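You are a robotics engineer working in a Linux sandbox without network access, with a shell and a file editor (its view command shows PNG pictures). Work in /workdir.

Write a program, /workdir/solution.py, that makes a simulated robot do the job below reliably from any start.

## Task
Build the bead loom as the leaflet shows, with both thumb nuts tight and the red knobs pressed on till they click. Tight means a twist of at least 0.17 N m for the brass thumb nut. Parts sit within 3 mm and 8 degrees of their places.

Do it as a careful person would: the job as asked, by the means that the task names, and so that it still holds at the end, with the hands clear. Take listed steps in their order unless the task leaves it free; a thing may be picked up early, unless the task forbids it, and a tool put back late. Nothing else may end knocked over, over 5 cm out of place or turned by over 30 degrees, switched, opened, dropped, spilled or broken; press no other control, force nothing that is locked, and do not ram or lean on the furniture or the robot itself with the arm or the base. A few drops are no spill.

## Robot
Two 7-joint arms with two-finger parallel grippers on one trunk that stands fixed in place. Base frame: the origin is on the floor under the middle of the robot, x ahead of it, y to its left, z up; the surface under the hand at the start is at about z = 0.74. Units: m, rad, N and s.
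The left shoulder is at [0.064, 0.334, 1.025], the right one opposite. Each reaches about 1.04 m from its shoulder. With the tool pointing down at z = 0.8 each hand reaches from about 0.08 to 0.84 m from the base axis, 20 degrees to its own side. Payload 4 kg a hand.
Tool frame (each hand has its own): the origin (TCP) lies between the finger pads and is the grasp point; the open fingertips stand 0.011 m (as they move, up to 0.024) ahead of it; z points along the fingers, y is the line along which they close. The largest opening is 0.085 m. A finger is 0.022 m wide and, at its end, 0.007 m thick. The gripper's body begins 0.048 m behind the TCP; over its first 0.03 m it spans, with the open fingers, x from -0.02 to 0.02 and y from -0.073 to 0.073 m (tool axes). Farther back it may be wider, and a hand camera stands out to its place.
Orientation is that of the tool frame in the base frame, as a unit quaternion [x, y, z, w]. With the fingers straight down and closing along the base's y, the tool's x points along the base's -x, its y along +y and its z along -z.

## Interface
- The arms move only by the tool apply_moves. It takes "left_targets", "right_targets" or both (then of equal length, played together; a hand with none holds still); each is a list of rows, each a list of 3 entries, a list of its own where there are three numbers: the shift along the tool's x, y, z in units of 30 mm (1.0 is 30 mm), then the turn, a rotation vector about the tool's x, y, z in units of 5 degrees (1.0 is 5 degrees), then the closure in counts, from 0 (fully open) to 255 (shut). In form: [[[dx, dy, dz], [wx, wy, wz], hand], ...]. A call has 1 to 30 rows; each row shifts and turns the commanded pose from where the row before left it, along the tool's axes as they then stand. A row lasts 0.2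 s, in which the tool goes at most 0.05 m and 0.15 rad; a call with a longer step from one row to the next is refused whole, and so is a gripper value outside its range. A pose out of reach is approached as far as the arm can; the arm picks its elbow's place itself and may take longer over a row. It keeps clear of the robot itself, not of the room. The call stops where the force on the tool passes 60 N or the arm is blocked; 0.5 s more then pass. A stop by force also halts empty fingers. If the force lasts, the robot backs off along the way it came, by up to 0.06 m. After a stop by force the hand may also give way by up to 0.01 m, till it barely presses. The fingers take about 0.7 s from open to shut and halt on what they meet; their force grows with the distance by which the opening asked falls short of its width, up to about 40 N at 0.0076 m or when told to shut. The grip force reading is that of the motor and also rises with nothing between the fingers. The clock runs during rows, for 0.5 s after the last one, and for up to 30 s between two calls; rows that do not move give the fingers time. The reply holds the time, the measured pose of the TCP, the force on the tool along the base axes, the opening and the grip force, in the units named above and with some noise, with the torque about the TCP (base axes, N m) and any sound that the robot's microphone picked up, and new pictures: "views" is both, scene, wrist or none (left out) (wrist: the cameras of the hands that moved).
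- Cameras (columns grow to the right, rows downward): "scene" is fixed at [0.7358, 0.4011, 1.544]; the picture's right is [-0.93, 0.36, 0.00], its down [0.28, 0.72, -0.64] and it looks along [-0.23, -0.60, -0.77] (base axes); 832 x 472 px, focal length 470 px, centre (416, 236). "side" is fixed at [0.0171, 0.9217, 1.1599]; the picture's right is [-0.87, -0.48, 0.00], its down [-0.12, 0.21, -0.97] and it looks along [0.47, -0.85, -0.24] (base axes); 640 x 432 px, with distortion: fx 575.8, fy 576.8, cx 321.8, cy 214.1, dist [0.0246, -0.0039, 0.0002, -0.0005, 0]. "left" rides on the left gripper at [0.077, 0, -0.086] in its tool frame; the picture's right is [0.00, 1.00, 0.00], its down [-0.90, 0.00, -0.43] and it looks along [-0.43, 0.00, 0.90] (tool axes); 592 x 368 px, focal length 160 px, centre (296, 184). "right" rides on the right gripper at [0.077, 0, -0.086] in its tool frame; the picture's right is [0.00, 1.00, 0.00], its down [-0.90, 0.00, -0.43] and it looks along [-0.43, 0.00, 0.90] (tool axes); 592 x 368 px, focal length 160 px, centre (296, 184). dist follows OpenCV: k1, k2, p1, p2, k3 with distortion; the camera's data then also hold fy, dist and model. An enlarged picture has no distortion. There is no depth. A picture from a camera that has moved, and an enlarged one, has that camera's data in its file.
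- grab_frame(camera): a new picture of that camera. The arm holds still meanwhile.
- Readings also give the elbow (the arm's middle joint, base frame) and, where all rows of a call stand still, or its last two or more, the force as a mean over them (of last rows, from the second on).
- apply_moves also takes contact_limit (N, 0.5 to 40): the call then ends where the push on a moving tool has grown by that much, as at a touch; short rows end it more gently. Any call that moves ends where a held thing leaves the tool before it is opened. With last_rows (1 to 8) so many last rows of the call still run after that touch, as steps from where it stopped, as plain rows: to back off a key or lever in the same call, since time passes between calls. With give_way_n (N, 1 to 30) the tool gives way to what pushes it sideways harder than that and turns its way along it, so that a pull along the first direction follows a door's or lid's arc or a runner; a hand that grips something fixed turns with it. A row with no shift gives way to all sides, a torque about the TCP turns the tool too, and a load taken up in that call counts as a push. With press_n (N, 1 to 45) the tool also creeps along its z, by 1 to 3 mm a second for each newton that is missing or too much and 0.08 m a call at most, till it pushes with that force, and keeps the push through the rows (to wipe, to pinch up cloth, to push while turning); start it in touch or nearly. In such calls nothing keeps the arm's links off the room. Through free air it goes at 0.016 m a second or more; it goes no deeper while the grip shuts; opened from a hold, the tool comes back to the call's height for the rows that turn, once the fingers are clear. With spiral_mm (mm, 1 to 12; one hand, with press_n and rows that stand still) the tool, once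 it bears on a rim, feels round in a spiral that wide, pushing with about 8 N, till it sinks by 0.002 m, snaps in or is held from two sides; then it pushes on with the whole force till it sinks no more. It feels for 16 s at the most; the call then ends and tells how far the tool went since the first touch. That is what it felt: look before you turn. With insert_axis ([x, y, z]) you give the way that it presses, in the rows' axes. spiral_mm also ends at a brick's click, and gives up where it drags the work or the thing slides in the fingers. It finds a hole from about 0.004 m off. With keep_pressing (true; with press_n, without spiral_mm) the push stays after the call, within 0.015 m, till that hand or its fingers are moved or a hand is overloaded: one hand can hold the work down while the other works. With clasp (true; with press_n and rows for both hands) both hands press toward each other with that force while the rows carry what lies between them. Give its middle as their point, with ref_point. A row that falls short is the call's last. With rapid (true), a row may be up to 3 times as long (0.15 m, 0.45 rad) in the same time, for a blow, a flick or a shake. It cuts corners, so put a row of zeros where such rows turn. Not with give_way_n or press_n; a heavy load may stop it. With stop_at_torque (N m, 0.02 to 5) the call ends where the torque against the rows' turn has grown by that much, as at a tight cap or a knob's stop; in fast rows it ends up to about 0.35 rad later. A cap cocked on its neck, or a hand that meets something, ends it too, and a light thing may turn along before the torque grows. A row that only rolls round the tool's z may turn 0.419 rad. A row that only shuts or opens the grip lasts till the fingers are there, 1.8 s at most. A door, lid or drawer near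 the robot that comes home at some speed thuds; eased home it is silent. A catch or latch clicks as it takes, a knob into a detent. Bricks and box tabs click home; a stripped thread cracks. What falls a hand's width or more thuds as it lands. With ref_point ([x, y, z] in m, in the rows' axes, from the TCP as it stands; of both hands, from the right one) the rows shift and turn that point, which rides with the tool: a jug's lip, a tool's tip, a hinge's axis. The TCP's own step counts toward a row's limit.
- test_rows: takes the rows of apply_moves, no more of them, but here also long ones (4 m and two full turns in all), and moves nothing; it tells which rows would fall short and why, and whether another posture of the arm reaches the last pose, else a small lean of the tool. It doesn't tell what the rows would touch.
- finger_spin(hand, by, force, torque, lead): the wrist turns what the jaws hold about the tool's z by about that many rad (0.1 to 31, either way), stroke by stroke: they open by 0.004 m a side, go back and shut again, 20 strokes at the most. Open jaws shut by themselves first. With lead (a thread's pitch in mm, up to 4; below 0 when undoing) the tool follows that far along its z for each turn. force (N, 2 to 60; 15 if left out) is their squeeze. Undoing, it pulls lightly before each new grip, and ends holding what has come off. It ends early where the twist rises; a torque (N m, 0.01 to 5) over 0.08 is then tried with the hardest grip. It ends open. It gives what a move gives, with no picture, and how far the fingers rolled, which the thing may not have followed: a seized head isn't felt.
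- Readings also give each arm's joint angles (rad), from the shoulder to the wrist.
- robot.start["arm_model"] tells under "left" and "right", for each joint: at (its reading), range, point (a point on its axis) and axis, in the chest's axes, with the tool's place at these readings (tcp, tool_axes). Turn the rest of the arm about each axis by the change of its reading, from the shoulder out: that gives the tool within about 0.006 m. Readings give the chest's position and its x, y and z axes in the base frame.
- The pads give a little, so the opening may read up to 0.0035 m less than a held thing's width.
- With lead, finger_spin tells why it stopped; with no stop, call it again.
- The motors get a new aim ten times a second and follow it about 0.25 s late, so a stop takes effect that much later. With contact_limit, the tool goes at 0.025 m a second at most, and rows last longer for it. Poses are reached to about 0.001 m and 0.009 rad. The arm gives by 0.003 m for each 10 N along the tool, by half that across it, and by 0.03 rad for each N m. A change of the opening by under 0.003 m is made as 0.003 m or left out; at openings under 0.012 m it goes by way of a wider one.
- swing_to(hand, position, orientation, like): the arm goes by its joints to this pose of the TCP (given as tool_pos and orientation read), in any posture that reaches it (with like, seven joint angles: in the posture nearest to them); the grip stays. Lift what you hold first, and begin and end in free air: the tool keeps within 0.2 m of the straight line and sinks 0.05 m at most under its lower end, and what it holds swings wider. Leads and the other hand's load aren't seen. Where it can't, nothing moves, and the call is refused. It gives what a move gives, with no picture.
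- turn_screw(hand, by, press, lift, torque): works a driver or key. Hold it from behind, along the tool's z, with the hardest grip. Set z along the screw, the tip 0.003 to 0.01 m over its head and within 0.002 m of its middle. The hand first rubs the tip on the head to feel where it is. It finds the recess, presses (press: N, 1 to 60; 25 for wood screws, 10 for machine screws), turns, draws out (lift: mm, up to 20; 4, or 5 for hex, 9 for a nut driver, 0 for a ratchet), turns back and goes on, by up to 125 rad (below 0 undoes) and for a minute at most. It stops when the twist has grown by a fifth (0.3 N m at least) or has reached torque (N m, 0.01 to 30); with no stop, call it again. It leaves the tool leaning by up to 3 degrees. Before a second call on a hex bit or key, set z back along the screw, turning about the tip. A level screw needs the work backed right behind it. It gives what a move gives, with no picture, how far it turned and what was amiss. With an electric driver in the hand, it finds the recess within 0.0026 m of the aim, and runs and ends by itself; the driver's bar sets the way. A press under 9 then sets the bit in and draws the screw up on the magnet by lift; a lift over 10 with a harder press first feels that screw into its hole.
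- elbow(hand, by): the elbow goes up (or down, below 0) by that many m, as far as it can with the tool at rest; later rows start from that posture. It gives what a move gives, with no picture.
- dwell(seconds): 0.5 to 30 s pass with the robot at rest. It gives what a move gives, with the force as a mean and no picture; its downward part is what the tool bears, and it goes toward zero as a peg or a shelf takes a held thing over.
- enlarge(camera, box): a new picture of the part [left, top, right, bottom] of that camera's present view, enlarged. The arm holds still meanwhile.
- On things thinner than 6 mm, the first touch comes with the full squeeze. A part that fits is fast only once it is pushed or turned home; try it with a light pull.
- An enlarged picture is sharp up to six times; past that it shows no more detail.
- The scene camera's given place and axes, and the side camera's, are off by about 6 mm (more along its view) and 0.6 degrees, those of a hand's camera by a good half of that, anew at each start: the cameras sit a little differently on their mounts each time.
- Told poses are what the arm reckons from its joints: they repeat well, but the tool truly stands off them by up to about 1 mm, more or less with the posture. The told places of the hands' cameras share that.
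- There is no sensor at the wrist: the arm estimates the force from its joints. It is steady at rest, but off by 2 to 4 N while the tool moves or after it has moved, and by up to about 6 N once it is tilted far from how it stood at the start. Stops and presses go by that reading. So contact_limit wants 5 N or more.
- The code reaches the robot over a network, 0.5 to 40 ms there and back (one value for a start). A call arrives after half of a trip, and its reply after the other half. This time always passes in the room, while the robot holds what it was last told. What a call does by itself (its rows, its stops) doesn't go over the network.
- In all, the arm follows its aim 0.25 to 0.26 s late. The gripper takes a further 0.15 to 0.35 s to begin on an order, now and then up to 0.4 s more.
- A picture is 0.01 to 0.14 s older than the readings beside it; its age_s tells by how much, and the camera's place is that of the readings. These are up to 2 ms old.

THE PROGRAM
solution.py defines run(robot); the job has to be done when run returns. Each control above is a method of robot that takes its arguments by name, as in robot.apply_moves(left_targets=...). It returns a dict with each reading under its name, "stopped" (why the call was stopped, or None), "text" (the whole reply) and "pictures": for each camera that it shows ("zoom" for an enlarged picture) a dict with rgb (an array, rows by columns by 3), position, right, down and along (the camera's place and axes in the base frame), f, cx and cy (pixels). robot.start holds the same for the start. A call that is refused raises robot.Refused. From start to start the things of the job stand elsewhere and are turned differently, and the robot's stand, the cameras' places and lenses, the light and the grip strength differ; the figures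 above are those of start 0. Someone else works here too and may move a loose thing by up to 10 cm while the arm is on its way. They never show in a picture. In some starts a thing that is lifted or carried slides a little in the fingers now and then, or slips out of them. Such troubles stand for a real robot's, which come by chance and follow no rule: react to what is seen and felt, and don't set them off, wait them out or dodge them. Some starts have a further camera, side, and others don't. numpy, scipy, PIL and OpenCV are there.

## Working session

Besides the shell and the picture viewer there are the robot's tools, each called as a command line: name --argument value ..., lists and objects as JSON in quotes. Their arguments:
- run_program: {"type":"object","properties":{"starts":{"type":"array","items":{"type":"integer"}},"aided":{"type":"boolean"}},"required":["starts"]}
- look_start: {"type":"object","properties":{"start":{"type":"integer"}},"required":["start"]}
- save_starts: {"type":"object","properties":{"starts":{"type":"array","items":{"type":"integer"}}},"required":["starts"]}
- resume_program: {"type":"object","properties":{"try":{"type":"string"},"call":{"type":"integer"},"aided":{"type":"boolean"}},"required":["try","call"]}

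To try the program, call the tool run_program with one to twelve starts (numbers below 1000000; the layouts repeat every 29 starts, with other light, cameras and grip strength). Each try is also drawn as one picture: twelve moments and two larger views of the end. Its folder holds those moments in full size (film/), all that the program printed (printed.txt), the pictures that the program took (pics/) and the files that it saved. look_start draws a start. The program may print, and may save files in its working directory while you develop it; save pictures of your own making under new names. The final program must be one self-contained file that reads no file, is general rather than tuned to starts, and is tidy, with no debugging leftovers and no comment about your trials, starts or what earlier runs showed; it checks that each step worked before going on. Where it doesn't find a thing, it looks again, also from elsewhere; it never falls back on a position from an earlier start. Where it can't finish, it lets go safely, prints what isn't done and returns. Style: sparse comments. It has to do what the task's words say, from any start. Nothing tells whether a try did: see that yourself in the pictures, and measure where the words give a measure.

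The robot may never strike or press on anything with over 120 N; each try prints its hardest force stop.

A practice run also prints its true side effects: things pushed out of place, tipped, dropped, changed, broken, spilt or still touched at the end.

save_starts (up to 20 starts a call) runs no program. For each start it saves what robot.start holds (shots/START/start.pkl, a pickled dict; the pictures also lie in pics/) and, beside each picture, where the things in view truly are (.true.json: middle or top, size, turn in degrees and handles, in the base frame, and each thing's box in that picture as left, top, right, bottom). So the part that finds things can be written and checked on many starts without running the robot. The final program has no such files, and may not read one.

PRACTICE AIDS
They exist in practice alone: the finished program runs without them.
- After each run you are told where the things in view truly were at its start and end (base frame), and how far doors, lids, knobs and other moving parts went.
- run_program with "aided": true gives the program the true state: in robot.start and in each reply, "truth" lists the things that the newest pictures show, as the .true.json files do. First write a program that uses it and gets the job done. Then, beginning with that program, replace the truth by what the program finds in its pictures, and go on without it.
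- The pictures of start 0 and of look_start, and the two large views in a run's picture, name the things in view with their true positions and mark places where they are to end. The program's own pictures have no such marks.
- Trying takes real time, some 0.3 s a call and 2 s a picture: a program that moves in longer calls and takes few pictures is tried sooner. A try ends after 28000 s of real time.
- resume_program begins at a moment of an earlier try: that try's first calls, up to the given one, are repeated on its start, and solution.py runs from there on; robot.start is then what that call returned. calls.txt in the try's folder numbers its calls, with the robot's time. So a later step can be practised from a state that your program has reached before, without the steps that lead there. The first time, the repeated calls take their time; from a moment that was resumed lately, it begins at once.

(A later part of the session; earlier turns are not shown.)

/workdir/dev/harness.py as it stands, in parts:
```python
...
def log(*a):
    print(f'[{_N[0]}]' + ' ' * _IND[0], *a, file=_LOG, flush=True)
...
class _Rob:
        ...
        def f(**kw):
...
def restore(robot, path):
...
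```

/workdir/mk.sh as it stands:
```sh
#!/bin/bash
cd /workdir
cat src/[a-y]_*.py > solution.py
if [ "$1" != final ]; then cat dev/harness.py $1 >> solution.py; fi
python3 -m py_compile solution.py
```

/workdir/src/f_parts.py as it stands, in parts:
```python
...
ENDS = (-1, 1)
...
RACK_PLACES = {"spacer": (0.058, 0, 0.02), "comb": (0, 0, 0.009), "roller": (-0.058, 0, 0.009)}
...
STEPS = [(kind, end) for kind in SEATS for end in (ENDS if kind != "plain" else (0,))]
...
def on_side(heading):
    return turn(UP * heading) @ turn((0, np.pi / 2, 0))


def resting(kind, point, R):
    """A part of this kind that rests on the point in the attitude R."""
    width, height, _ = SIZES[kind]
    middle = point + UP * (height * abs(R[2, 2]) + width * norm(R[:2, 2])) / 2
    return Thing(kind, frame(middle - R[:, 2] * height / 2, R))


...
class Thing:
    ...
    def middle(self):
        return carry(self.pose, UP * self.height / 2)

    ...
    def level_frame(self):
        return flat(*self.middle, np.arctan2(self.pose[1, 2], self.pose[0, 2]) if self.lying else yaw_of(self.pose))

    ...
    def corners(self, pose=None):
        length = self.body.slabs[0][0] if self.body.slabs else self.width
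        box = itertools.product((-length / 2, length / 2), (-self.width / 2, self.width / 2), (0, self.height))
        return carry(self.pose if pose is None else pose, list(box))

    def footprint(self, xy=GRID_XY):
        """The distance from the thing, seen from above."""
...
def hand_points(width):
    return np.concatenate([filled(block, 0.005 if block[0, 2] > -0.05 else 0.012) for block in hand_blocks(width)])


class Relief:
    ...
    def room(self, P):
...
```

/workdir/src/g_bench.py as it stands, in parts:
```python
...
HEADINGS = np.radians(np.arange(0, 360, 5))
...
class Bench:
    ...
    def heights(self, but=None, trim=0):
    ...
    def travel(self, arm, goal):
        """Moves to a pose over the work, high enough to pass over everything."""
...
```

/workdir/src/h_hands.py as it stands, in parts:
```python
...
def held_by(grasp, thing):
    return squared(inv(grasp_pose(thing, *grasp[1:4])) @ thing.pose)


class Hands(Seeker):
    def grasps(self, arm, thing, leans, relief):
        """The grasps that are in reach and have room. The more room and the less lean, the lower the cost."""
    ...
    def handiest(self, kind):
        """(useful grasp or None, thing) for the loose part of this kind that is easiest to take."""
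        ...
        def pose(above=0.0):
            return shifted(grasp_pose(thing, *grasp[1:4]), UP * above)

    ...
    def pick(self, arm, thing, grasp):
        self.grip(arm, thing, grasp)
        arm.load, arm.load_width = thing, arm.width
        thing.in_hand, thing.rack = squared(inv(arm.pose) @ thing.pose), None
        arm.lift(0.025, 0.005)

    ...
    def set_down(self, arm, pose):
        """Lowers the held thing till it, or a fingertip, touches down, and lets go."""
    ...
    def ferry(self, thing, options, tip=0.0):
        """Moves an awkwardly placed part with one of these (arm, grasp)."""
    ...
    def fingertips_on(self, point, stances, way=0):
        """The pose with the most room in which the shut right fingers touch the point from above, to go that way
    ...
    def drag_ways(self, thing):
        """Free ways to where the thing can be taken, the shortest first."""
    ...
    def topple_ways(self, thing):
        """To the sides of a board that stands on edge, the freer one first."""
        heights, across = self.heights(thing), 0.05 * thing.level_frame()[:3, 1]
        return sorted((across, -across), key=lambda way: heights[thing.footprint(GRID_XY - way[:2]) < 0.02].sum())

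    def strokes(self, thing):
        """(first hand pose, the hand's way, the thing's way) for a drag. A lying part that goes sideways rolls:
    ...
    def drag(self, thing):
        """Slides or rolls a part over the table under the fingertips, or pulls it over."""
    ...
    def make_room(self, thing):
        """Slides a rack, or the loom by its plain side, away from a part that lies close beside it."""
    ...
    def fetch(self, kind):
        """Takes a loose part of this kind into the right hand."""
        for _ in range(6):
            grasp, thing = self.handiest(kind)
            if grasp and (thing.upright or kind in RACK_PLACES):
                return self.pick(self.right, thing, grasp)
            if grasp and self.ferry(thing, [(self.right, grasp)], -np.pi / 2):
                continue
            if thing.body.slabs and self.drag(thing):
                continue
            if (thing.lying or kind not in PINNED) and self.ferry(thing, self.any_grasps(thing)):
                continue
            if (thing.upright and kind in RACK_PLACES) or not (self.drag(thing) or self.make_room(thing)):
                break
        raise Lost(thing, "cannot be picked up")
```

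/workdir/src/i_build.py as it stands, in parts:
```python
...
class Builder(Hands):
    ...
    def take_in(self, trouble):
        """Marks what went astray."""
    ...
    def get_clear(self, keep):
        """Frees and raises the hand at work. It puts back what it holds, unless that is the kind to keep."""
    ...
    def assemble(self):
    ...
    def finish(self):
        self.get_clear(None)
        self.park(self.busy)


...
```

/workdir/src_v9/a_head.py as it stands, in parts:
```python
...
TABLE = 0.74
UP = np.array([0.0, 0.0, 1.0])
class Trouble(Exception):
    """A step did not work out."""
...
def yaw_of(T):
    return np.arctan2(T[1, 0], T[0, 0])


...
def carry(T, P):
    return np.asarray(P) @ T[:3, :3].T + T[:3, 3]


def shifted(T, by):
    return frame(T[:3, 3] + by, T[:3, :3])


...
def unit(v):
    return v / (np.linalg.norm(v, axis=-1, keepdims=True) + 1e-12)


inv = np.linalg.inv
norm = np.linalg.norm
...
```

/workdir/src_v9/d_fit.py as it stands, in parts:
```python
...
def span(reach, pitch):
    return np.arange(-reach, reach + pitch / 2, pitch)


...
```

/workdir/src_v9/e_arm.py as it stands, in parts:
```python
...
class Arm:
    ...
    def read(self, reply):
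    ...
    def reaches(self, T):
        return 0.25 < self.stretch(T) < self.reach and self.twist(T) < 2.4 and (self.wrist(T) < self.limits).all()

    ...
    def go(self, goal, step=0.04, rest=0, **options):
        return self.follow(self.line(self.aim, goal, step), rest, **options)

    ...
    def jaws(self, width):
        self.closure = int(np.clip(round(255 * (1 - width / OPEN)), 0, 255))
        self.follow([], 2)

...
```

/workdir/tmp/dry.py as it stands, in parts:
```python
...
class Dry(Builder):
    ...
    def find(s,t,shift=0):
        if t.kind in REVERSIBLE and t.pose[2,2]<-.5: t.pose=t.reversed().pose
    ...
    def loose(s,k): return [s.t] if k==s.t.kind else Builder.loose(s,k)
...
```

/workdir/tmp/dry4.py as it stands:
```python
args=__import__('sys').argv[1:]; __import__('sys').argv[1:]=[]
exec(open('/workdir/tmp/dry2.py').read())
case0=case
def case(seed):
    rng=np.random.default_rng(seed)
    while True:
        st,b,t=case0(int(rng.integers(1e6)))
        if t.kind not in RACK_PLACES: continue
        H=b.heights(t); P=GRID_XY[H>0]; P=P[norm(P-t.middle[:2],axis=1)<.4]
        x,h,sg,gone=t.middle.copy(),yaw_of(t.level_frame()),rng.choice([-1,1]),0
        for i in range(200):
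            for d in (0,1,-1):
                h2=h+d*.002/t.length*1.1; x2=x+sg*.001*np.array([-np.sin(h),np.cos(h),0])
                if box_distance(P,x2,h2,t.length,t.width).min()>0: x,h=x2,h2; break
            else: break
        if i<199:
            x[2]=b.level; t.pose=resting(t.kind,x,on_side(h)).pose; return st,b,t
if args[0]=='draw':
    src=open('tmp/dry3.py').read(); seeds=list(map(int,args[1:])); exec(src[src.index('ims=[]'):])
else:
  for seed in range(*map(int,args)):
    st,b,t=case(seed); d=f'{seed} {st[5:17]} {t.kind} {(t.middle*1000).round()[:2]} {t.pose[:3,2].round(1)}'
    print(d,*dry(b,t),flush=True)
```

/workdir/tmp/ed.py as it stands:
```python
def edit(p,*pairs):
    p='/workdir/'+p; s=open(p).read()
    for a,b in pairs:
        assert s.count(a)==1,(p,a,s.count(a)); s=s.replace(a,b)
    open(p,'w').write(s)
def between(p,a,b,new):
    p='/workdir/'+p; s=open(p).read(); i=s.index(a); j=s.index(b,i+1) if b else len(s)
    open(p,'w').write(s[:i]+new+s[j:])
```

```bash
cd /workdir && cat > tmp/e.py <<'E'
exec(open('tmp/ed.py').read())
between('src/h_hands.py','    def strokes(','    def drag(','''    def strokes(self, thing):
        """(first hand pose, the hand's way, the thing's way) for a drag. A lying part that goes sideways rolls:
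        half as far as the hand, and no farther than across the fingertips."""
        top, axis = np.mean(sorted(thing.corners(), key=lambda corner: corner[2])[4:], 0), thing.pose[:3, 2]
        for way in self.topple_ways(thing) if thing.on_edge else self.drag_ways(thing):
            stroke, stances = way, list(itertools.product(HEADINGS, (0,) if thing.lying else np.arange(0, 0.7, 0.1)))
            if thing.lying and abs(unit(way) @ axis) < 0.5:
                way, stroke, ahead = 0.015 * unit(way), 0.03 * unit(way), np.arctan2(way[1], way[0])
                stances = [(ahead + np.pi * (lean > 0), lean) for lean in np.arange(-0.5, 0.8, 0.2)]
            for along in (0, -0.03, 0.03) if thing.kind in RACK_PLACES else (0,):
                T = self.fingertips_on(top + along * axis, stances, stroke)
                if T is not None:
                    yield T, stroke, way

''')
E
python3 tmp/e.py; sed -i 's/for seed in range(\*map(int,args)):/for seed in (range(*map(int,args)) if len(args)==3 else map(int,args)):/' tmp/dry4.py; python3 tmp/dry4.py 24 30 60 41 49 67 62 | cut -d' ' -f1,3,4- | cut -c1-110; python3 tmp/dry2.py 111 112 1; grep -n "" runs/056_start145/calls.txt | sed -n '176,181p;247,252p' | cut -c1-200
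```

```text
24 spacer [ 433. -192.] [ 1.  -0.2  0. ] ok roll roll r-0.2 r0.8 13
30 roller [ 359. -197.] [-1.   0.3  0. ] ok roll roll r-0.0 r0.8 13
60 comb [ 587. -259.] [-0.2  1.   0. ] ok roll r0.2 r0.8 12
41 spacer [ 433. -443.] [-0.2  1.   0. ] ok roll roll r-0.0 r0.8 16
49 comb [ 431. -111.] [-1.   0.2  0. ] ok drag70 r0.1 r0.8 13
67 comb [ 556. -236.] [-1.   0.1  0. ] ok roll roll r-0.1 r0.8 11
62 spacer [ 543. -347.] [-0.9 -0.5  0. ] ok roll drag25 r-0.0 r0.8 13
111 051_start130 comb [547. -74.] [ 1.  -0.2  0. ] ok nodrag room r-0.4 r0.8 26
176:176 282.4 s enlarge
177:177 282.5 s enlarge
178:178 283.6 s apply_moves
179:179 285.4 s apply_moves
180:180 286.7 s apply_moves
181:181 290.5 s apply_moves
247:247 457.4 s enlarge
248:248 459.8 s apply_moves
249:249 459.8 s enlarge
250:250 466.5 s apply_moves
251:251 469.5 s apply_moves
252:252 469.5 s enlarge
```

```bash
cd /workdir && ls runs/056_start145/state* | head -8; cat > dev/s.py <<'E'
def main(robot):
    b = restore(robot, sorted(__import__('glob').glob('/workdir/runs/056_start145/state_*_step.pkl'))[0])
    ALL = list(STEPS)
    def stage(kind, boards):
        arm = b.right
        for t in sorted(b.loose(kind), key=lambda t: norm(t.middle - arm.shoulder)):
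            if b.ferry(t, [(arm, g) for g in b.grasps(arm, t, (-0.7,), b.relief(t.underside, t))], np.pi / 2): break
        else: raise Trouble('no lay')
        relief, opts = b.relief(TABLE, t), []
        for board, x, side in boards:
            for g in sorted(b.grasps(arm, t, span(0.6, 0.3), relief))[:60]:
                for yaw in (0, np.pi):
                    p = carry(board.pose, (x, side * (board.width / 2 + t.width / 2 + 0.03), 0)); p[2] = b.level
                    there = resting(kind, p, on_side(yaw_of(board.pose) + yaw))
                    there.pose = there.level_frame() @ inv(t.level_frame()) @ t.pose
                    T = there.pose @ inv(held_by(g, t))
                    if arm.reaches(T) and relief.room(carry(T, hand_points(t.width + 0.01))) and not (b.heights(t)[there.footprint() < 0.005] > 0).any():
                        opts.append((g, there, board, side))
            if opts: break
        g, there, board, side = opts[0]
        b.pick(arm, t, g); b.set_down(arm, there.pose); b.find(t)
        for i in range(3):
            gap = board.footprint(t.middle[:2]) - t.width / 2
            log('GAP', round(gap * 1000, 1))
            if gap < 0.007: break
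            way = t.level_frame()[:3, 1]; way = -0.02 * way * np.sign(way @ board.pose[:3, 1]) * side
            b.drag_ways = lambda thing: [way]
            try: b.drag(t)
            finally: del b.drag_ways
    plain = b.loose('plain')[0]
    plans = [('spacer', [(b.loom, x, -1) for x in (-0.038, -0.06, -0.08, -0.1, 0.1)]), ('comb', [(r, x, s) for r in b.loose('rack') for x in (0.01, 0.03) for s in ENDS]),
             ('comb', [(plain, x, s) for x in (0, 0.05, -0.05) for s in ENDS]), ('roller', [(b.loom, x, s) for s in (1, -1) for x in (0.07, -0.07, 0, 0.1, -0.1)])]
    for n, (kind, boards) in enumerate(plans):
        try: stage(kind, boards)
        except (Trouble, IndexError) as e:
            log('STAGE FAILED', e); b.take_in(e); b.get_clear(None)
        log('STAGED', kind)
        STEPS[:] = ALL[:n + 2]
        b.assemble()
        STEPS[:] = ALL
    b.finish()
E
./mk.sh dev/s.py
```

```text
runs/056_start145/state_0055_prepare.pkl
runs/056_start145/state_0066_fetch.pkl
runs/056_start145/state_0091_put_on.pkl
runs/056_start145/state_0091_step.pkl
runs/056_start145/state_0101_fetch.pkl
runs/056_start145/state_0129_put_on.pkl
runs/056_start145/state_0129_step.pkl
runs/056_start145/state_0140_fetch.pkl
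```

resume_program --try "056_start145" --call 91 --aided true

```text
start 145: the program ran to its end; ended at 1105 s after 474 calls; force stops 0; side effects: none; picture: runs/059_start145/film.png
truly, at the start (base frame, m): bolted loom side middle [0.448, -0.181, 0.801], turned -22.0 degrees; plain loom side middle [0.693, -0.151, 0.746], turned -87.0 degrees; oak spacer tube middle [0.607, -0.013, 0.8], turned -80.0 degrees; spring comb middle [0.55, -0.023, 0.8], turned -80.0 degrees; warp roller middle [0.493, -0.033, 0.812], turned -80.0 degrees; black ratchet disc middle [0.685, 0.112, 0.744], turned -73.0 degrees; oak spacer tube middle [0.632, -0.416, 0.8], turned -94.0 degrees; spring comb middle [0.574, -0.412, 0.8], turned -94.0 degrees; warp roller middle [0.516, -0.408, 0.812], turned -94.0 degrees; black ratchet disc middle [0.615, -0.209, 0.744], turned -18.0 degrees; brass thumb nut middle [0.368, 0.098, 0.745], turned 140.0 degrees; red roller knob middle [0.809, 0.093, 0.75], turned 109.0 degrees; brass thumb nut middle [0.615, -0.34, 0.745], turned 101.0 degrees; red roller knob middle [0.51, -0.332, 0.75], turned -152.0 degrees; crystal barrel middle [0.554, -0.624, 0.754], turned -77.0 degrees; silver ribbed spacer middle [0.554, -0.58, 0.748], turned -73.0 degrees
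truly, at the end (base frame, m): bolted loom side middle [0.449, -0.181, 0.801], turned -21.0 degrees; plain loom side middle [0.693, -0.151, 0.746], turned -87.0 degrees; oak spacer tube middle [0.41, -0.178, 0.792], turned -81.0 degrees; spring comb middle [0.385, -0.141, 0.792], turned -135.0 degrees; warp roller middle [0.345, -0.146, 0.804], turned -92.0 degrees; black ratchet disc middle [0.685, 0.112, 0.744], turned -73.0 degrees; oak spacer tube middle [0.479, -0.206, 0.792], turned -28.0 degrees; spring comb middle [0.523, -0.194, 0.792], turned 0.0 degrees; warp roller middle [0.517, -0.408, 0.812], turned -94.0 degrees; black ratchet disc middle [0.615, -0.209, 0.744], turned -18.0 degrees; brass thumb nut middle [0.368, 0.098, 0.745], turned 140.0 degrees; red roller knob middle [0.809, 0.093, 0.75], turned 109.0 degrees; brass thumb nut middle [0.615, -0.34, 0.745], turned 101.0 degrees; red roller knob middle [0.51, -0.332, 0.75], turned -152.0 degrees; white pot lid middle [0.397, 0.445, 0.745], turned -90.0 degrees; teal cord reel middle [0.487, 0.42, 0.757], turned -90.0 degrees
real 911 s; ['520:pick:the arm fell short of a pose']
```

```bash
cd /workdir && grep -E "GAP|STAGE|drag|make_room|ferry|!!!|right_way| pick |  > " runs/059_start145/log.txt | cut -c1-170
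```

```text
[91] ferry spacer[ 633. -417.  800.]  1.571
[91]  pick right spacer[ 633. -417.  800.] (6.404,5.149,-0.7,0,0.014,0.015)
[123]    right_way_round  spacer[592.  63. 749.][-0.92  0.39 -0.  ] 
[123] pick right spacer[592.  63. 749.][ 0.92 -0.39  0.  ] (3.584,-0.4013,0,-2.082e-17,0.014,0.01)
[155]   right_way_round  spacer[ 366. -225.  749.][-0.92  0.39 -0.  ] 
[155] GAP 34.7
[155] drag spacer[ 366. -225.  749.][ 0.92 -0.39  0.  ]
[183]    right_way_round  spacer[ 372. -210.  749.][-0.92  0.39 -0.  ] 
[183] GAP 18.9
[183] drag spacer[ 372. -210.  749.][ 0.92 -0.39  0.  ]
[183] GAP 18.9
[183] drag spacer[ 372. -210.  749.][ 0.92 -0.39  0.  ]
[183] STAGED spacer
[183]    ferry spacer[ 372. -210.  749.][ 0.92 -0.39  0.  ] ()
[183]    drag spacer[ 372. -210.  749.][ 0.92 -0.39  0.  ]
[217]       right_way_round  spacer[ 369. -217.  749.][-0.92  0.39 -0.  ] 
[217]    ferry spacer[ 369. -217.  749.][ 0.92 -0.39  0.  ] 
[217]     pick right spacer[ 369. -217.  749.][ 0.92 -0.39  0.  ] (9.348,-0.3962,-1.11e-16,-0.03,0.007,0.005)
[259]       right_way_round  spacer[492.  80. 750.][-0.56  0.83  0.  ] 
[259]    pick right spacer[492.  80. 750.][-0.56  0.83  0.  ] (6.954,5.306,0.85,0,0.014,0.025)
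[293] ferry comb[ 574. -412.  799.]  1.571
[293]  pick right comb[ 574. -412.  799.] (6.332,0.5236,-0.7,0,0.014,0.015)
[335]    right_way_round  comb[571.  60. 747.][-0.92  0.39 -0.  ] 
[335] pick right comb[571.  60. 747.][ 0.92 -0.39  0.  ] (4.386,-0.4057,0,0.01,0.014,0.01)
[376]   right_way_round  comb[571. -80. 747.][ 0.99  0.17 -0.  ] 
[376] GAP 30.1
[376] drag comb[571. -80. 747.][-0.99 -0.17  0.  ]
[412]    right_way_round  comb[570. -73. 747.][0.99 0.17 0.  ] 
[412] GAP 22.7
[412] drag comb[570. -73. 747.][0.99 0.17 0.  ]
[412] GAP 22.7
[412] drag comb[570. -73. 747.][0.99 0.17 0.  ]
[412] STAGED comb
[412]    pick right comb[550. -23. 800.] (2.229,0.5236,0,0,0.014,0.025)
[444] ferry comb[570. -73. 747.][0.99 0.17 0.  ] () 1.571
[444] STAGE FAILED no lay
[445] STAGED comb
[445]    ferry comb[570. -73. 747.][0.99 0.17 0.  ] 
[445]     pick right comb[570. -73. 747.][0.99 0.17 0.  ] (11.67,0.1716,-1.11e-16,0.01,0.007,0.0025)
[487]       right_way_round  comb[526.  97. 747.][-0.79  0.61 -0.  ] 
[487]    pick right comb[526.  97. 747.][-0.79  0.61 -0.  ] (6.79,5.627,0.85,0,0.014,0.025)
[518] ferry roller[ 519. -409.  811.]  1.571
[518]  pick right roller[ 519. -409.  811.] (5.73,6.109,-0.7,0,0.014,0.025)
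[520]     > apply_moves {} ['right hand out of reach, approached as far as the arm can: row 8 (row 8: joint 1, 6 at its end (1 is at the shoulder); short by 0.012 m and 0
[520]   !!! Trouble the arm fell short of a pose
[520] STAGE FAILED the arm fell short of a pose
[526] STAGED roller
[526]    pick right roller[493. -33. 812.] (2.23,0.6109,0,0,0.014,0.025)
```

```bash
cd /workdir && cat > tmp/e.py <<'E'
exec(open('tmp/ed.py').read())
between('src/h_hands.py','    def strokes(','    def drag(','''    def strokes(self, thing):
        """(first hand pose, the hand's way, the thing's way) for a drag. A lying part that goes sideways rolls
        along the fingertips' ends as far as over the table, so it gets only a short way."""
        top, axis = np.mean(sorted(thing.corners(), key=lambda corner: corner[2])[4:], 0), thing.pose[:3, 2]
        for way in self.topple_ways(thing) if thing.on_edge else self.drag_ways(thing):
            stances = list(itertools.product(HEADINGS, (0,) if thing.lying else np.arange(0, 0.7, 0.1)))
            rolled = 0.015 if thing.lying and abs(unit(way) @ axis) < 0.5 else 0
            if rolled:
                way, ahead = rolled * unit(way), np.arctan2(way[1], way[0])
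                stances = [(ahead + np.pi * (lean > 0), lean) for lean in np.arange(-0.5, 0.8, 0.2)]
            for along in (0, -0.03, 0.03) if thing.kind in RACK_PLACES else (0,):
                T = self.fingertips_on(top + along * axis, stances, way + rolled * unit(way))
                if T is not None:
                    yield T, way + rolled * np.sign(T[:3, 0] @ way) * T[:3, 0], way

''')
E
python3 tmp/e.py; cat > dev/s.py <<'E'
def main(robot):
    b = restore(robot, sorted(__import__('glob').glob('/workdir/runs/056_start145/state_*_step.pkl'))[0])
    ALL = list(STEPS); arm = b.right
    def attempt(f):
        try: f()
        except (Trouble, IndexError) as e:
            log('STAGE FAILED', e); b.take_in(e); b.get_clear(None)
    def stage(kind, boards):
        for t in sorted(b.loose(kind), key=lambda t: -norm(t.middle - arm.shoulder)):
            if b.ferry(t, [(arm, g) for g in b.grasps(arm, t, (-0.7,), b.relief(t.underside, t))], np.pi / 2): break
        else: raise Trouble('no lay')
        relief, opts = b.relief(TABLE, t), []
        for board, x, side in boards:
            for g in sorted(b.grasps(arm, t, span(0.6, 0.3), relief))[:60]:
                for yaw in (0, np.pi):
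                    p = carry(board.pose, (x, side * (board.width / 2 + t.width / 2 + 0.03), 0)); p[2] = b.level
                    there = resting(kind, p, on_side(yaw_of(board.pose) + yaw))
                    there.pose = there.level_frame() @ inv(t.level_frame()) @ t.pose
                    T = there.pose @ inv(held_by(g, t))
                    if arm.reaches(T) and relief.room(carry(T, hand_points(t.width + 0.01))) and not (b.heights(t)[there.footprint() < 0.005] > 0).any():
                        opts.append((g, there, board, side))
            if opts: break
        g, there, board, side = opts[0]
        b.pick(arm, t, g); b.set_down(arm, there.pose); b.find(t)
        gap = board.footprint(t.middle[:2]) - t.width / 2
        out = side * board.pose[:3, 1]; ahead = np.arctan2(-out[1], -out[0])
        p = t.middle + out * (t.width / 2 + 0.02); p[2] = b.level + 0.003
        for push in np.arange(gap + 0.012, 0, -0.002):
            T = b.fingertips_on(p + UP * 0.012, [(ahead, 0.3), (ahead + np.pi, -0.3)], -out * push) if not setattr(t, 'lost', True) else None
            t.lost = False
            if T is not None: break
        T = shifted(T, -UP * 0.012)
        b.travel(arm, shifted(T, UP * 0.14)); arm.jaws(0); arm.go(T, 0.01, contact_limit=10); arm.go(shifted(T, -out * min(push, gap - 0.003)), 0.003, contact_limit=8); arm.go(shifted(T, UP * 0.05), 0.01)
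        b.find(t); log('GAP', round((board.footprint(t.middle[:2]) - t.width / 2) * 1000, 1))
    STEPS[:] = ALL[:3]
    attempt(lambda: stage('spacer', [(b.loom, x, -1) for x in (-0.06, -0.08, -0.1, 0.1)]))
    b.assemble()
    STEPS[:] = ALL[:4]
    attempt(lambda: stage('comb', [(r, x, s) for r in b.loose('rack') for x in (0.0, 0.01, 0.03) for s in ENDS]))
    b.assemble()
    b.finish()
E
./mk.sh dev/s.py
```

```text
(no output)
```

resume_program --try "056_start145" --call 91

```text
start 145: the program ran to its end; ended at 1451 s after 569 calls; force stops 0; side effects: none; picture: runs/060_start145/film.png
truly, at the start (base frame, m): bolted loom side middle [0.448, -0.181, 0.801], turned -22.0 degrees; plain loom side middle [0.693, -0.151, 0.746], turned -87.0 degrees; oak spacer tube middle [0.607, -0.013, 0.8], turned -80.0 degrees; spring comb middle [0.55, -0.023, 0.8], turned -80.0 degrees; warp roller middle [0.493, -0.033, 0.812], turned -80.0 degrees; black ratchet disc middle [0.685, 0.112, 0.744], turned -73.0 degrees; oak spacer tube middle [0.632, -0.416, 0.8], turned -94.0 degrees; spring comb middle [0.574, -0.412, 0.8], turned -94.0 degrees; warp roller middle [0.516, -0.408, 0.812], turned -94.0 degrees; black ratchet disc middle [0.615, -0.209, 0.744], turned -18.0 degrees; brass thumb nut middle [0.368, 0.098, 0.745], turned 140.0 degrees; red roller knob middle [0.809, 0.093, 0.75], turned 109.0 degrees; brass thumb nut middle [0.615, -0.34, 0.745], turned 101.0 degrees; red roller knob middle [0.51, -0.332, 0.75], turned -152.0 degrees; crystal barrel middle [0.554, -0.624, 0.754], turned -77.0 degrees; silver ribbed spacer middle [0.554, -0.58, 0.748], turned -73.0 degrees
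truly, at the end (base frame, m): bolted loom side middle [0.447, -0.179, 0.801], turned -22.0 degrees; plain loom side middle [0.693, -0.151, 0.746], turned -87.0 degrees; oak spacer tube middle [0.408, -0.176, 0.792], turned -81.0 degrees; spring comb middle [0.384, -0.138, 0.792], turned -141.0 degrees; warp roller middle [0.493, -0.033, 0.812], turned -80.0 degrees; black ratchet disc middle [0.685, 0.112, 0.744], turned -73.0 degrees; oak spacer tube middle [0.478, -0.204, 0.792], turned 60.0 degrees; spring comb middle [0.521, -0.193, 0.792], turned 140.0 degrees; warp roller middle [0.516, -0.408, 0.812], turned -94.0 degrees; black ratchet disc middle [0.615, -0.209, 0.744], turned -18.0 degrees; brass thumb nut middle [0.368, 0.098, 0.745], turned 140.0 degrees; red roller knob middle [0.809, 0.093, 0.75], turned 109.0 degrees; brass thumb nut middle [0.615, -0.34, 0.745], turned 101.0 degrees; red roller knob middle [0.51, -0.332, 0.75], turned -152.0 degrees; white pot lid middle [0.397, 0.445, 0.745], turned -90.0 degrees; teal cord reel middle [0.487, 0.42, 0.757], turned -90.0 degrees
real 1156 s; []
```

```bash
cd /workdir && grep -E "GAP|STAGE|drag|make_room|ferry|!!!|right_way| pick |  > |Error" runs/060_start145/log.txt | cut -c1-150
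```

```text
[91] ferry spacer[ 633. -417.  800.]  1.571
[91]  pick right spacer[ 633. -417.  800.] (6.404,5.149,-0.7,0,0.014,0.015)
[123]    right_way_round  spacer[594.  65. 749.][-0.92  0.39 -0.  ] 
[123] pick right spacer[594.  65. 749.][ 0.92 -0.39  0.  ] (3.585,-0.4042,0,-2.082e-17,0.014,0.01)
[155]   right_way_round  spacer[ 368. -220.  749.][-0.93  0.38  0.  ] 
[179]   right_way_round  spacer[ 380. -194.  750.][-0.93  0.38 -0.  ] 
[179] GAP 0.8
[179]    ferry spacer[ 380. -194.  750.][ 0.93 -0.38  0.  ] ()
[179]    drag spacer[ 380. -194.  750.][ 0.93 -0.38  0.  ]
[214]       right_way_round  spacer[ 373. -208.  749.][-0.92  0.38 -0.  ] 
[214]    ferry spacer[ 373. -208.  749.][ 0.92 -0.38  0.  ] ()
[214]    drag spacer[ 373. -208.  749.][ 0.92 -0.38  0.  ]
[249]       right_way_round  spacer[ 369. -218.  749.][-0.92  0.38 -0.  ] 
[249]    ferry spacer[ 369. -218.  749.][ 0.92 -0.38  0.  ] 
[249]     pick right spacer[ 369. -218.  749.][ 0.92 -0.38  0.  ] (9.346,-0.3898,-1.11e-16,-0.03,0.007,0.005)
[293]       right_way_round  spacer[493.  81. 749.][-0.56  0.83  0.  ] 
[293]    pick right spacer[493.  81. 749.][-0.56  0.83  0.  ] (6.957,5.302,0.85,0,0.014,0.025)
[326]    pick right comb[550. -23. 800.] (2.229,0.5236,0,0,0.014,0.025)
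[365] ferry comb[ 574. -412.  799.]  1.571
[365]  pick right comb[ 574. -412.  799.] (6.332,0.5236,-0.7,0,0.014,0.015)
[407]    right_way_round  comb[568.  60. 747.][-0.92  0.4  -0.  ] 
[407] pick right comb[568.  60. 747.][ 0.92 -0.4   0.  ] (3.327,-0.4063,0,-0.005,0.014,0.015)
[448]   right_way_round  comb[562. -82. 747.][ 0.99  0.17 -0.  ] 
[478]   right_way_round  comb[558. -57. 747.][0.98 0.18 0.  ] 
[478] GAP 4.8
[478]    ferry comb[558. -57. 747.][0.98 0.18 0.  ] ()
[478]    drag comb[558. -57. 747.][0.98 0.18 0.  ]
[513]       right_way_round  comb[558. -58. 747.][0.99 0.17 0.  ] 
[513]    ferry comb[558. -58. 747.][0.99 0.17 0.  ] ()
[513]    drag comb[558. -58. 747.][0.99 0.17 0.  ]
[549]       right_way_round  comb[559. -63. 747.][ 0.99  0.17 -0.  ] 
[549]    ferry comb[559. -63. 747.][-0.99 -0.17  0.  ] ()
[549]    drag comb[559. -63. 747.][-0.99 -0.17  0.  ]
[586]       right_way_round  comb[561. -77. 747.][0.99 0.17 0.  ] 
[586]    ferry comb[561. -77. 747.][0.99 0.17 0.  ] 
[586]     pick right comb[561. -77. 747.][0.99 0.17 0.  ] (10.87,0.167,-1.11e-16,-2.082e-17,0.007,0.0025)
[628]       right_way_round  comb[529. 102. 747.][-0.79  0.61 -0.  ] 
[628]    pick right comb[529. 102. 747.][-0.79  0.61 -0.  ] (6.79,5.626,0.85,0,0.014,0.025)
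```

```bash
cd /workdir && cat > tmp/e.py <<'E'
exec(open('tmp/ed.py').read())
edit('src/h_hands.py',('''        for _ in range(6):
            grasp, thing = self.handiest(kind)''','''        for attempt in range(8):
            grasp, thing = self.handiest(kind)'''),
('''            if (thing.upright and kind in RACK_PLACES) or not (self.drag(thing) or self.make_room(thing)):
''','''            remedies = (self.drag, self.make_room) if attempt < 3 else (self.make_room, self.drag)
            if (thing.upright and kind in RACK_PLACES) or not any(remedy(thing) for remedy in remedies):
'''))
E
python3 tmp/e.py; cp dev/s.py dev/s_posts.py; cat > dev/s.py <<'E'
def main(robot):
    b = restore(robot, sorted(__import__('glob').glob('/workdir/runs/056_start145/state_*_step.pkl'))[0])
    for r in b.loose('rack'):
        t = resting('comb', carry(r.pose, (0.03, -0.031, 0)), on_side(yaw_of(r.pose))); b.things.append(t)
        for i in range(2):
            try: b.make_room(t)
            except Trouble as e: b.take_in(e); b.get_clear(None)
        b.things.remove(t)
    STEPS[:] = STEPS[:4]
    b.assemble()
    b.finish()
E
./mk.sh dev/s.py
```

```text
(no output)
```

resume_program --try "056_start145" --call 91

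```text
start 145: the program ran to its end; ended at 345 s after 118 calls; force stops 0; side effects: none; picture: runs/061_start145/film.png
truly, at the start (base frame, m): bolted loom side middle [0.448, -0.181, 0.801], turned -22.0 degrees; plain loom side middle [0.693, -0.151, 0.746], turned -87.0 degrees; oak spacer tube middle [0.607, -0.013, 0.8], turned -80.0 degrees; spring comb middle [0.55, -0.023, 0.8], turned -80.0 degrees; warp roller middle [0.493, -0.033, 0.812], turned -80.0 degrees; black ratchet disc middle [0.685, 0.112, 0.744], turned -73.0 degrees; oak spacer tube middle [0.632, -0.416, 0.8], turned -94.0 degrees; spring comb middle [0.574, -0.412, 0.8], turned -94.0 degrees; warp roller middle [0.516, -0.408, 0.812], turned -94.0 degrees; black ratchet disc middle [0.615, -0.209, 0.744], turned -18.0 degrees; brass thumb nut middle [0.368, 0.098, 0.745], turned 140.0 degrees; red roller knob middle [0.809, 0.093, 0.75], turned 109.0 degrees; brass thumb nut middle [0.615, -0.34, 0.745], turned 101.0 degrees; red roller knob middle [0.51, -0.332, 0.75], turned -152.0 degrees; crystal barrel middle [0.554, -0.624, 0.754], turned -77.0 degrees; silver ribbed spacer middle [0.554, -0.58, 0.748], turned -73.0 degrees
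truly, at the end (base frame, m): bolted loom side middle [0.448, -0.181, 0.801], turned -22.0 degrees; plain loom side middle [0.693, -0.151, 0.746], turned -87.0 degrees; oak spacer tube middle [0.408, -0.178, 0.792], turned -81.0 degrees; spring comb middle [0.522, -0.196, 0.792], turned -79.0 degrees; warp roller middle [0.493, -0.033, 0.812], turned -80.0 degrees; black ratchet disc middle [0.685, 0.112, 0.744], turned -73.0 degrees; oak spacer tube middle [0.479, -0.206, 0.792], turned -81.0 degrees; spring comb middle [0.384, -0.14, 0.792], turned -124.0 degrees; warp roller middle [0.501, -0.383, 0.812], turned -94.0 degrees; black ratchet disc middle [0.615, -0.209, 0.744], turned -18.0 degrees; brass thumb nut middle [0.368, 0.098, 0.745], turned 140.0 degrees; red roller knob middle [0.809, 0.093, 0.75], turned 109.0 degrees; brass thumb nut middle [0.615, -0.34, 0.745], turned 101.0 degrees; red roller knob middle [0.509, -0.325, 0.75], turned -152.0 degrees; white pot lid middle [0.397, 0.445, 0.745], turned -90.0 degrees; teal cord reel middle [0.487, 0.42, 0.757], turned -90.0 degrees
real 153 s; []
```

```bash
cd /workdir && grep -A8 -E "make_room" runs/061_start145/log.txt | cut -c1-150 | head -24
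```

```text
[91] make_room comb[585. -48. 747.][0.98 0.17 0.  ]
[91]  -> False
[91] make_room comb[585. -48. 747.][0.98 0.17 0.  ]
[91]  -> False
[91] make_room comb[ 603. -446.  747.][ 1.   -0.07  0.  ]
[93]  inspect rack[ 575. -413.  750.] 10
[94]   fit rack #0 share 0.97 n 133 [ 574.  -412.7  740. ] yaw -3.8 ax [ 0. -0.] d [ 0.57 -0.06 -0.03] [0. 0. 5.]
[96]  inspect rack[ 574. -413.  750.] 3
[97]   fit rack #1 share 0.99 n 119 [ 573.7 -412.6  739.9] yaw -3.8 ax [ 0. -0.] d [-0.01  0.23 -0.12] [0. 0. 2.]
[98]  settle [ 496.9 -407.6  765.6] yaw -3.8 ax [295. -20.] .. 0.0006
[99]   miss [[-0.29, -0.06, -0.44]] rot [-1. -1.  5.] F [ 0.7 -0.7  1.9]
[102]  -> True
[102] make_room comb[ 603. -446.  747.][ 1.   -0.07  0.  ]
[104]  inspect rack[ 589. -387.  750.] 10
[105]   fit rack #2 share 0.99 n 149 [ 589.2 -386.8  739.8] yaw -3.5 ax [-0. -0.] d [-0.07  0.08 -0.14] [-0. -0.  5.]
[107]  inspect rack[ 589. -387.  750.] 3
[108]   fit rack #3 share 0.95 n 144 [ 588.8 -386.9  739.6] yaw -3.6 ax [-0. -0.] d [-0.17  0.09 -0.15] [0. 0. 0.]
[109]  settle [ 665.6 -391.7  765.3] yaw -3.6 ax [-295.   19.] .. 0.0006
[110]   miss [[-0.25, 0.17, -0.23]] rot [ 3.  1. -1.] F [1.2 1.8 3.3]
[113]  -> True
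[113] step spacer 1
```

```bash
cd /workdir && ./mk.sh && rm -rf src_v10 && cp -r src src_v10 && awk 'length>120' src/*.py; df -h /workdir | tail -1
```

```text
/dev/vda        252G   16G   66G  20% /
```

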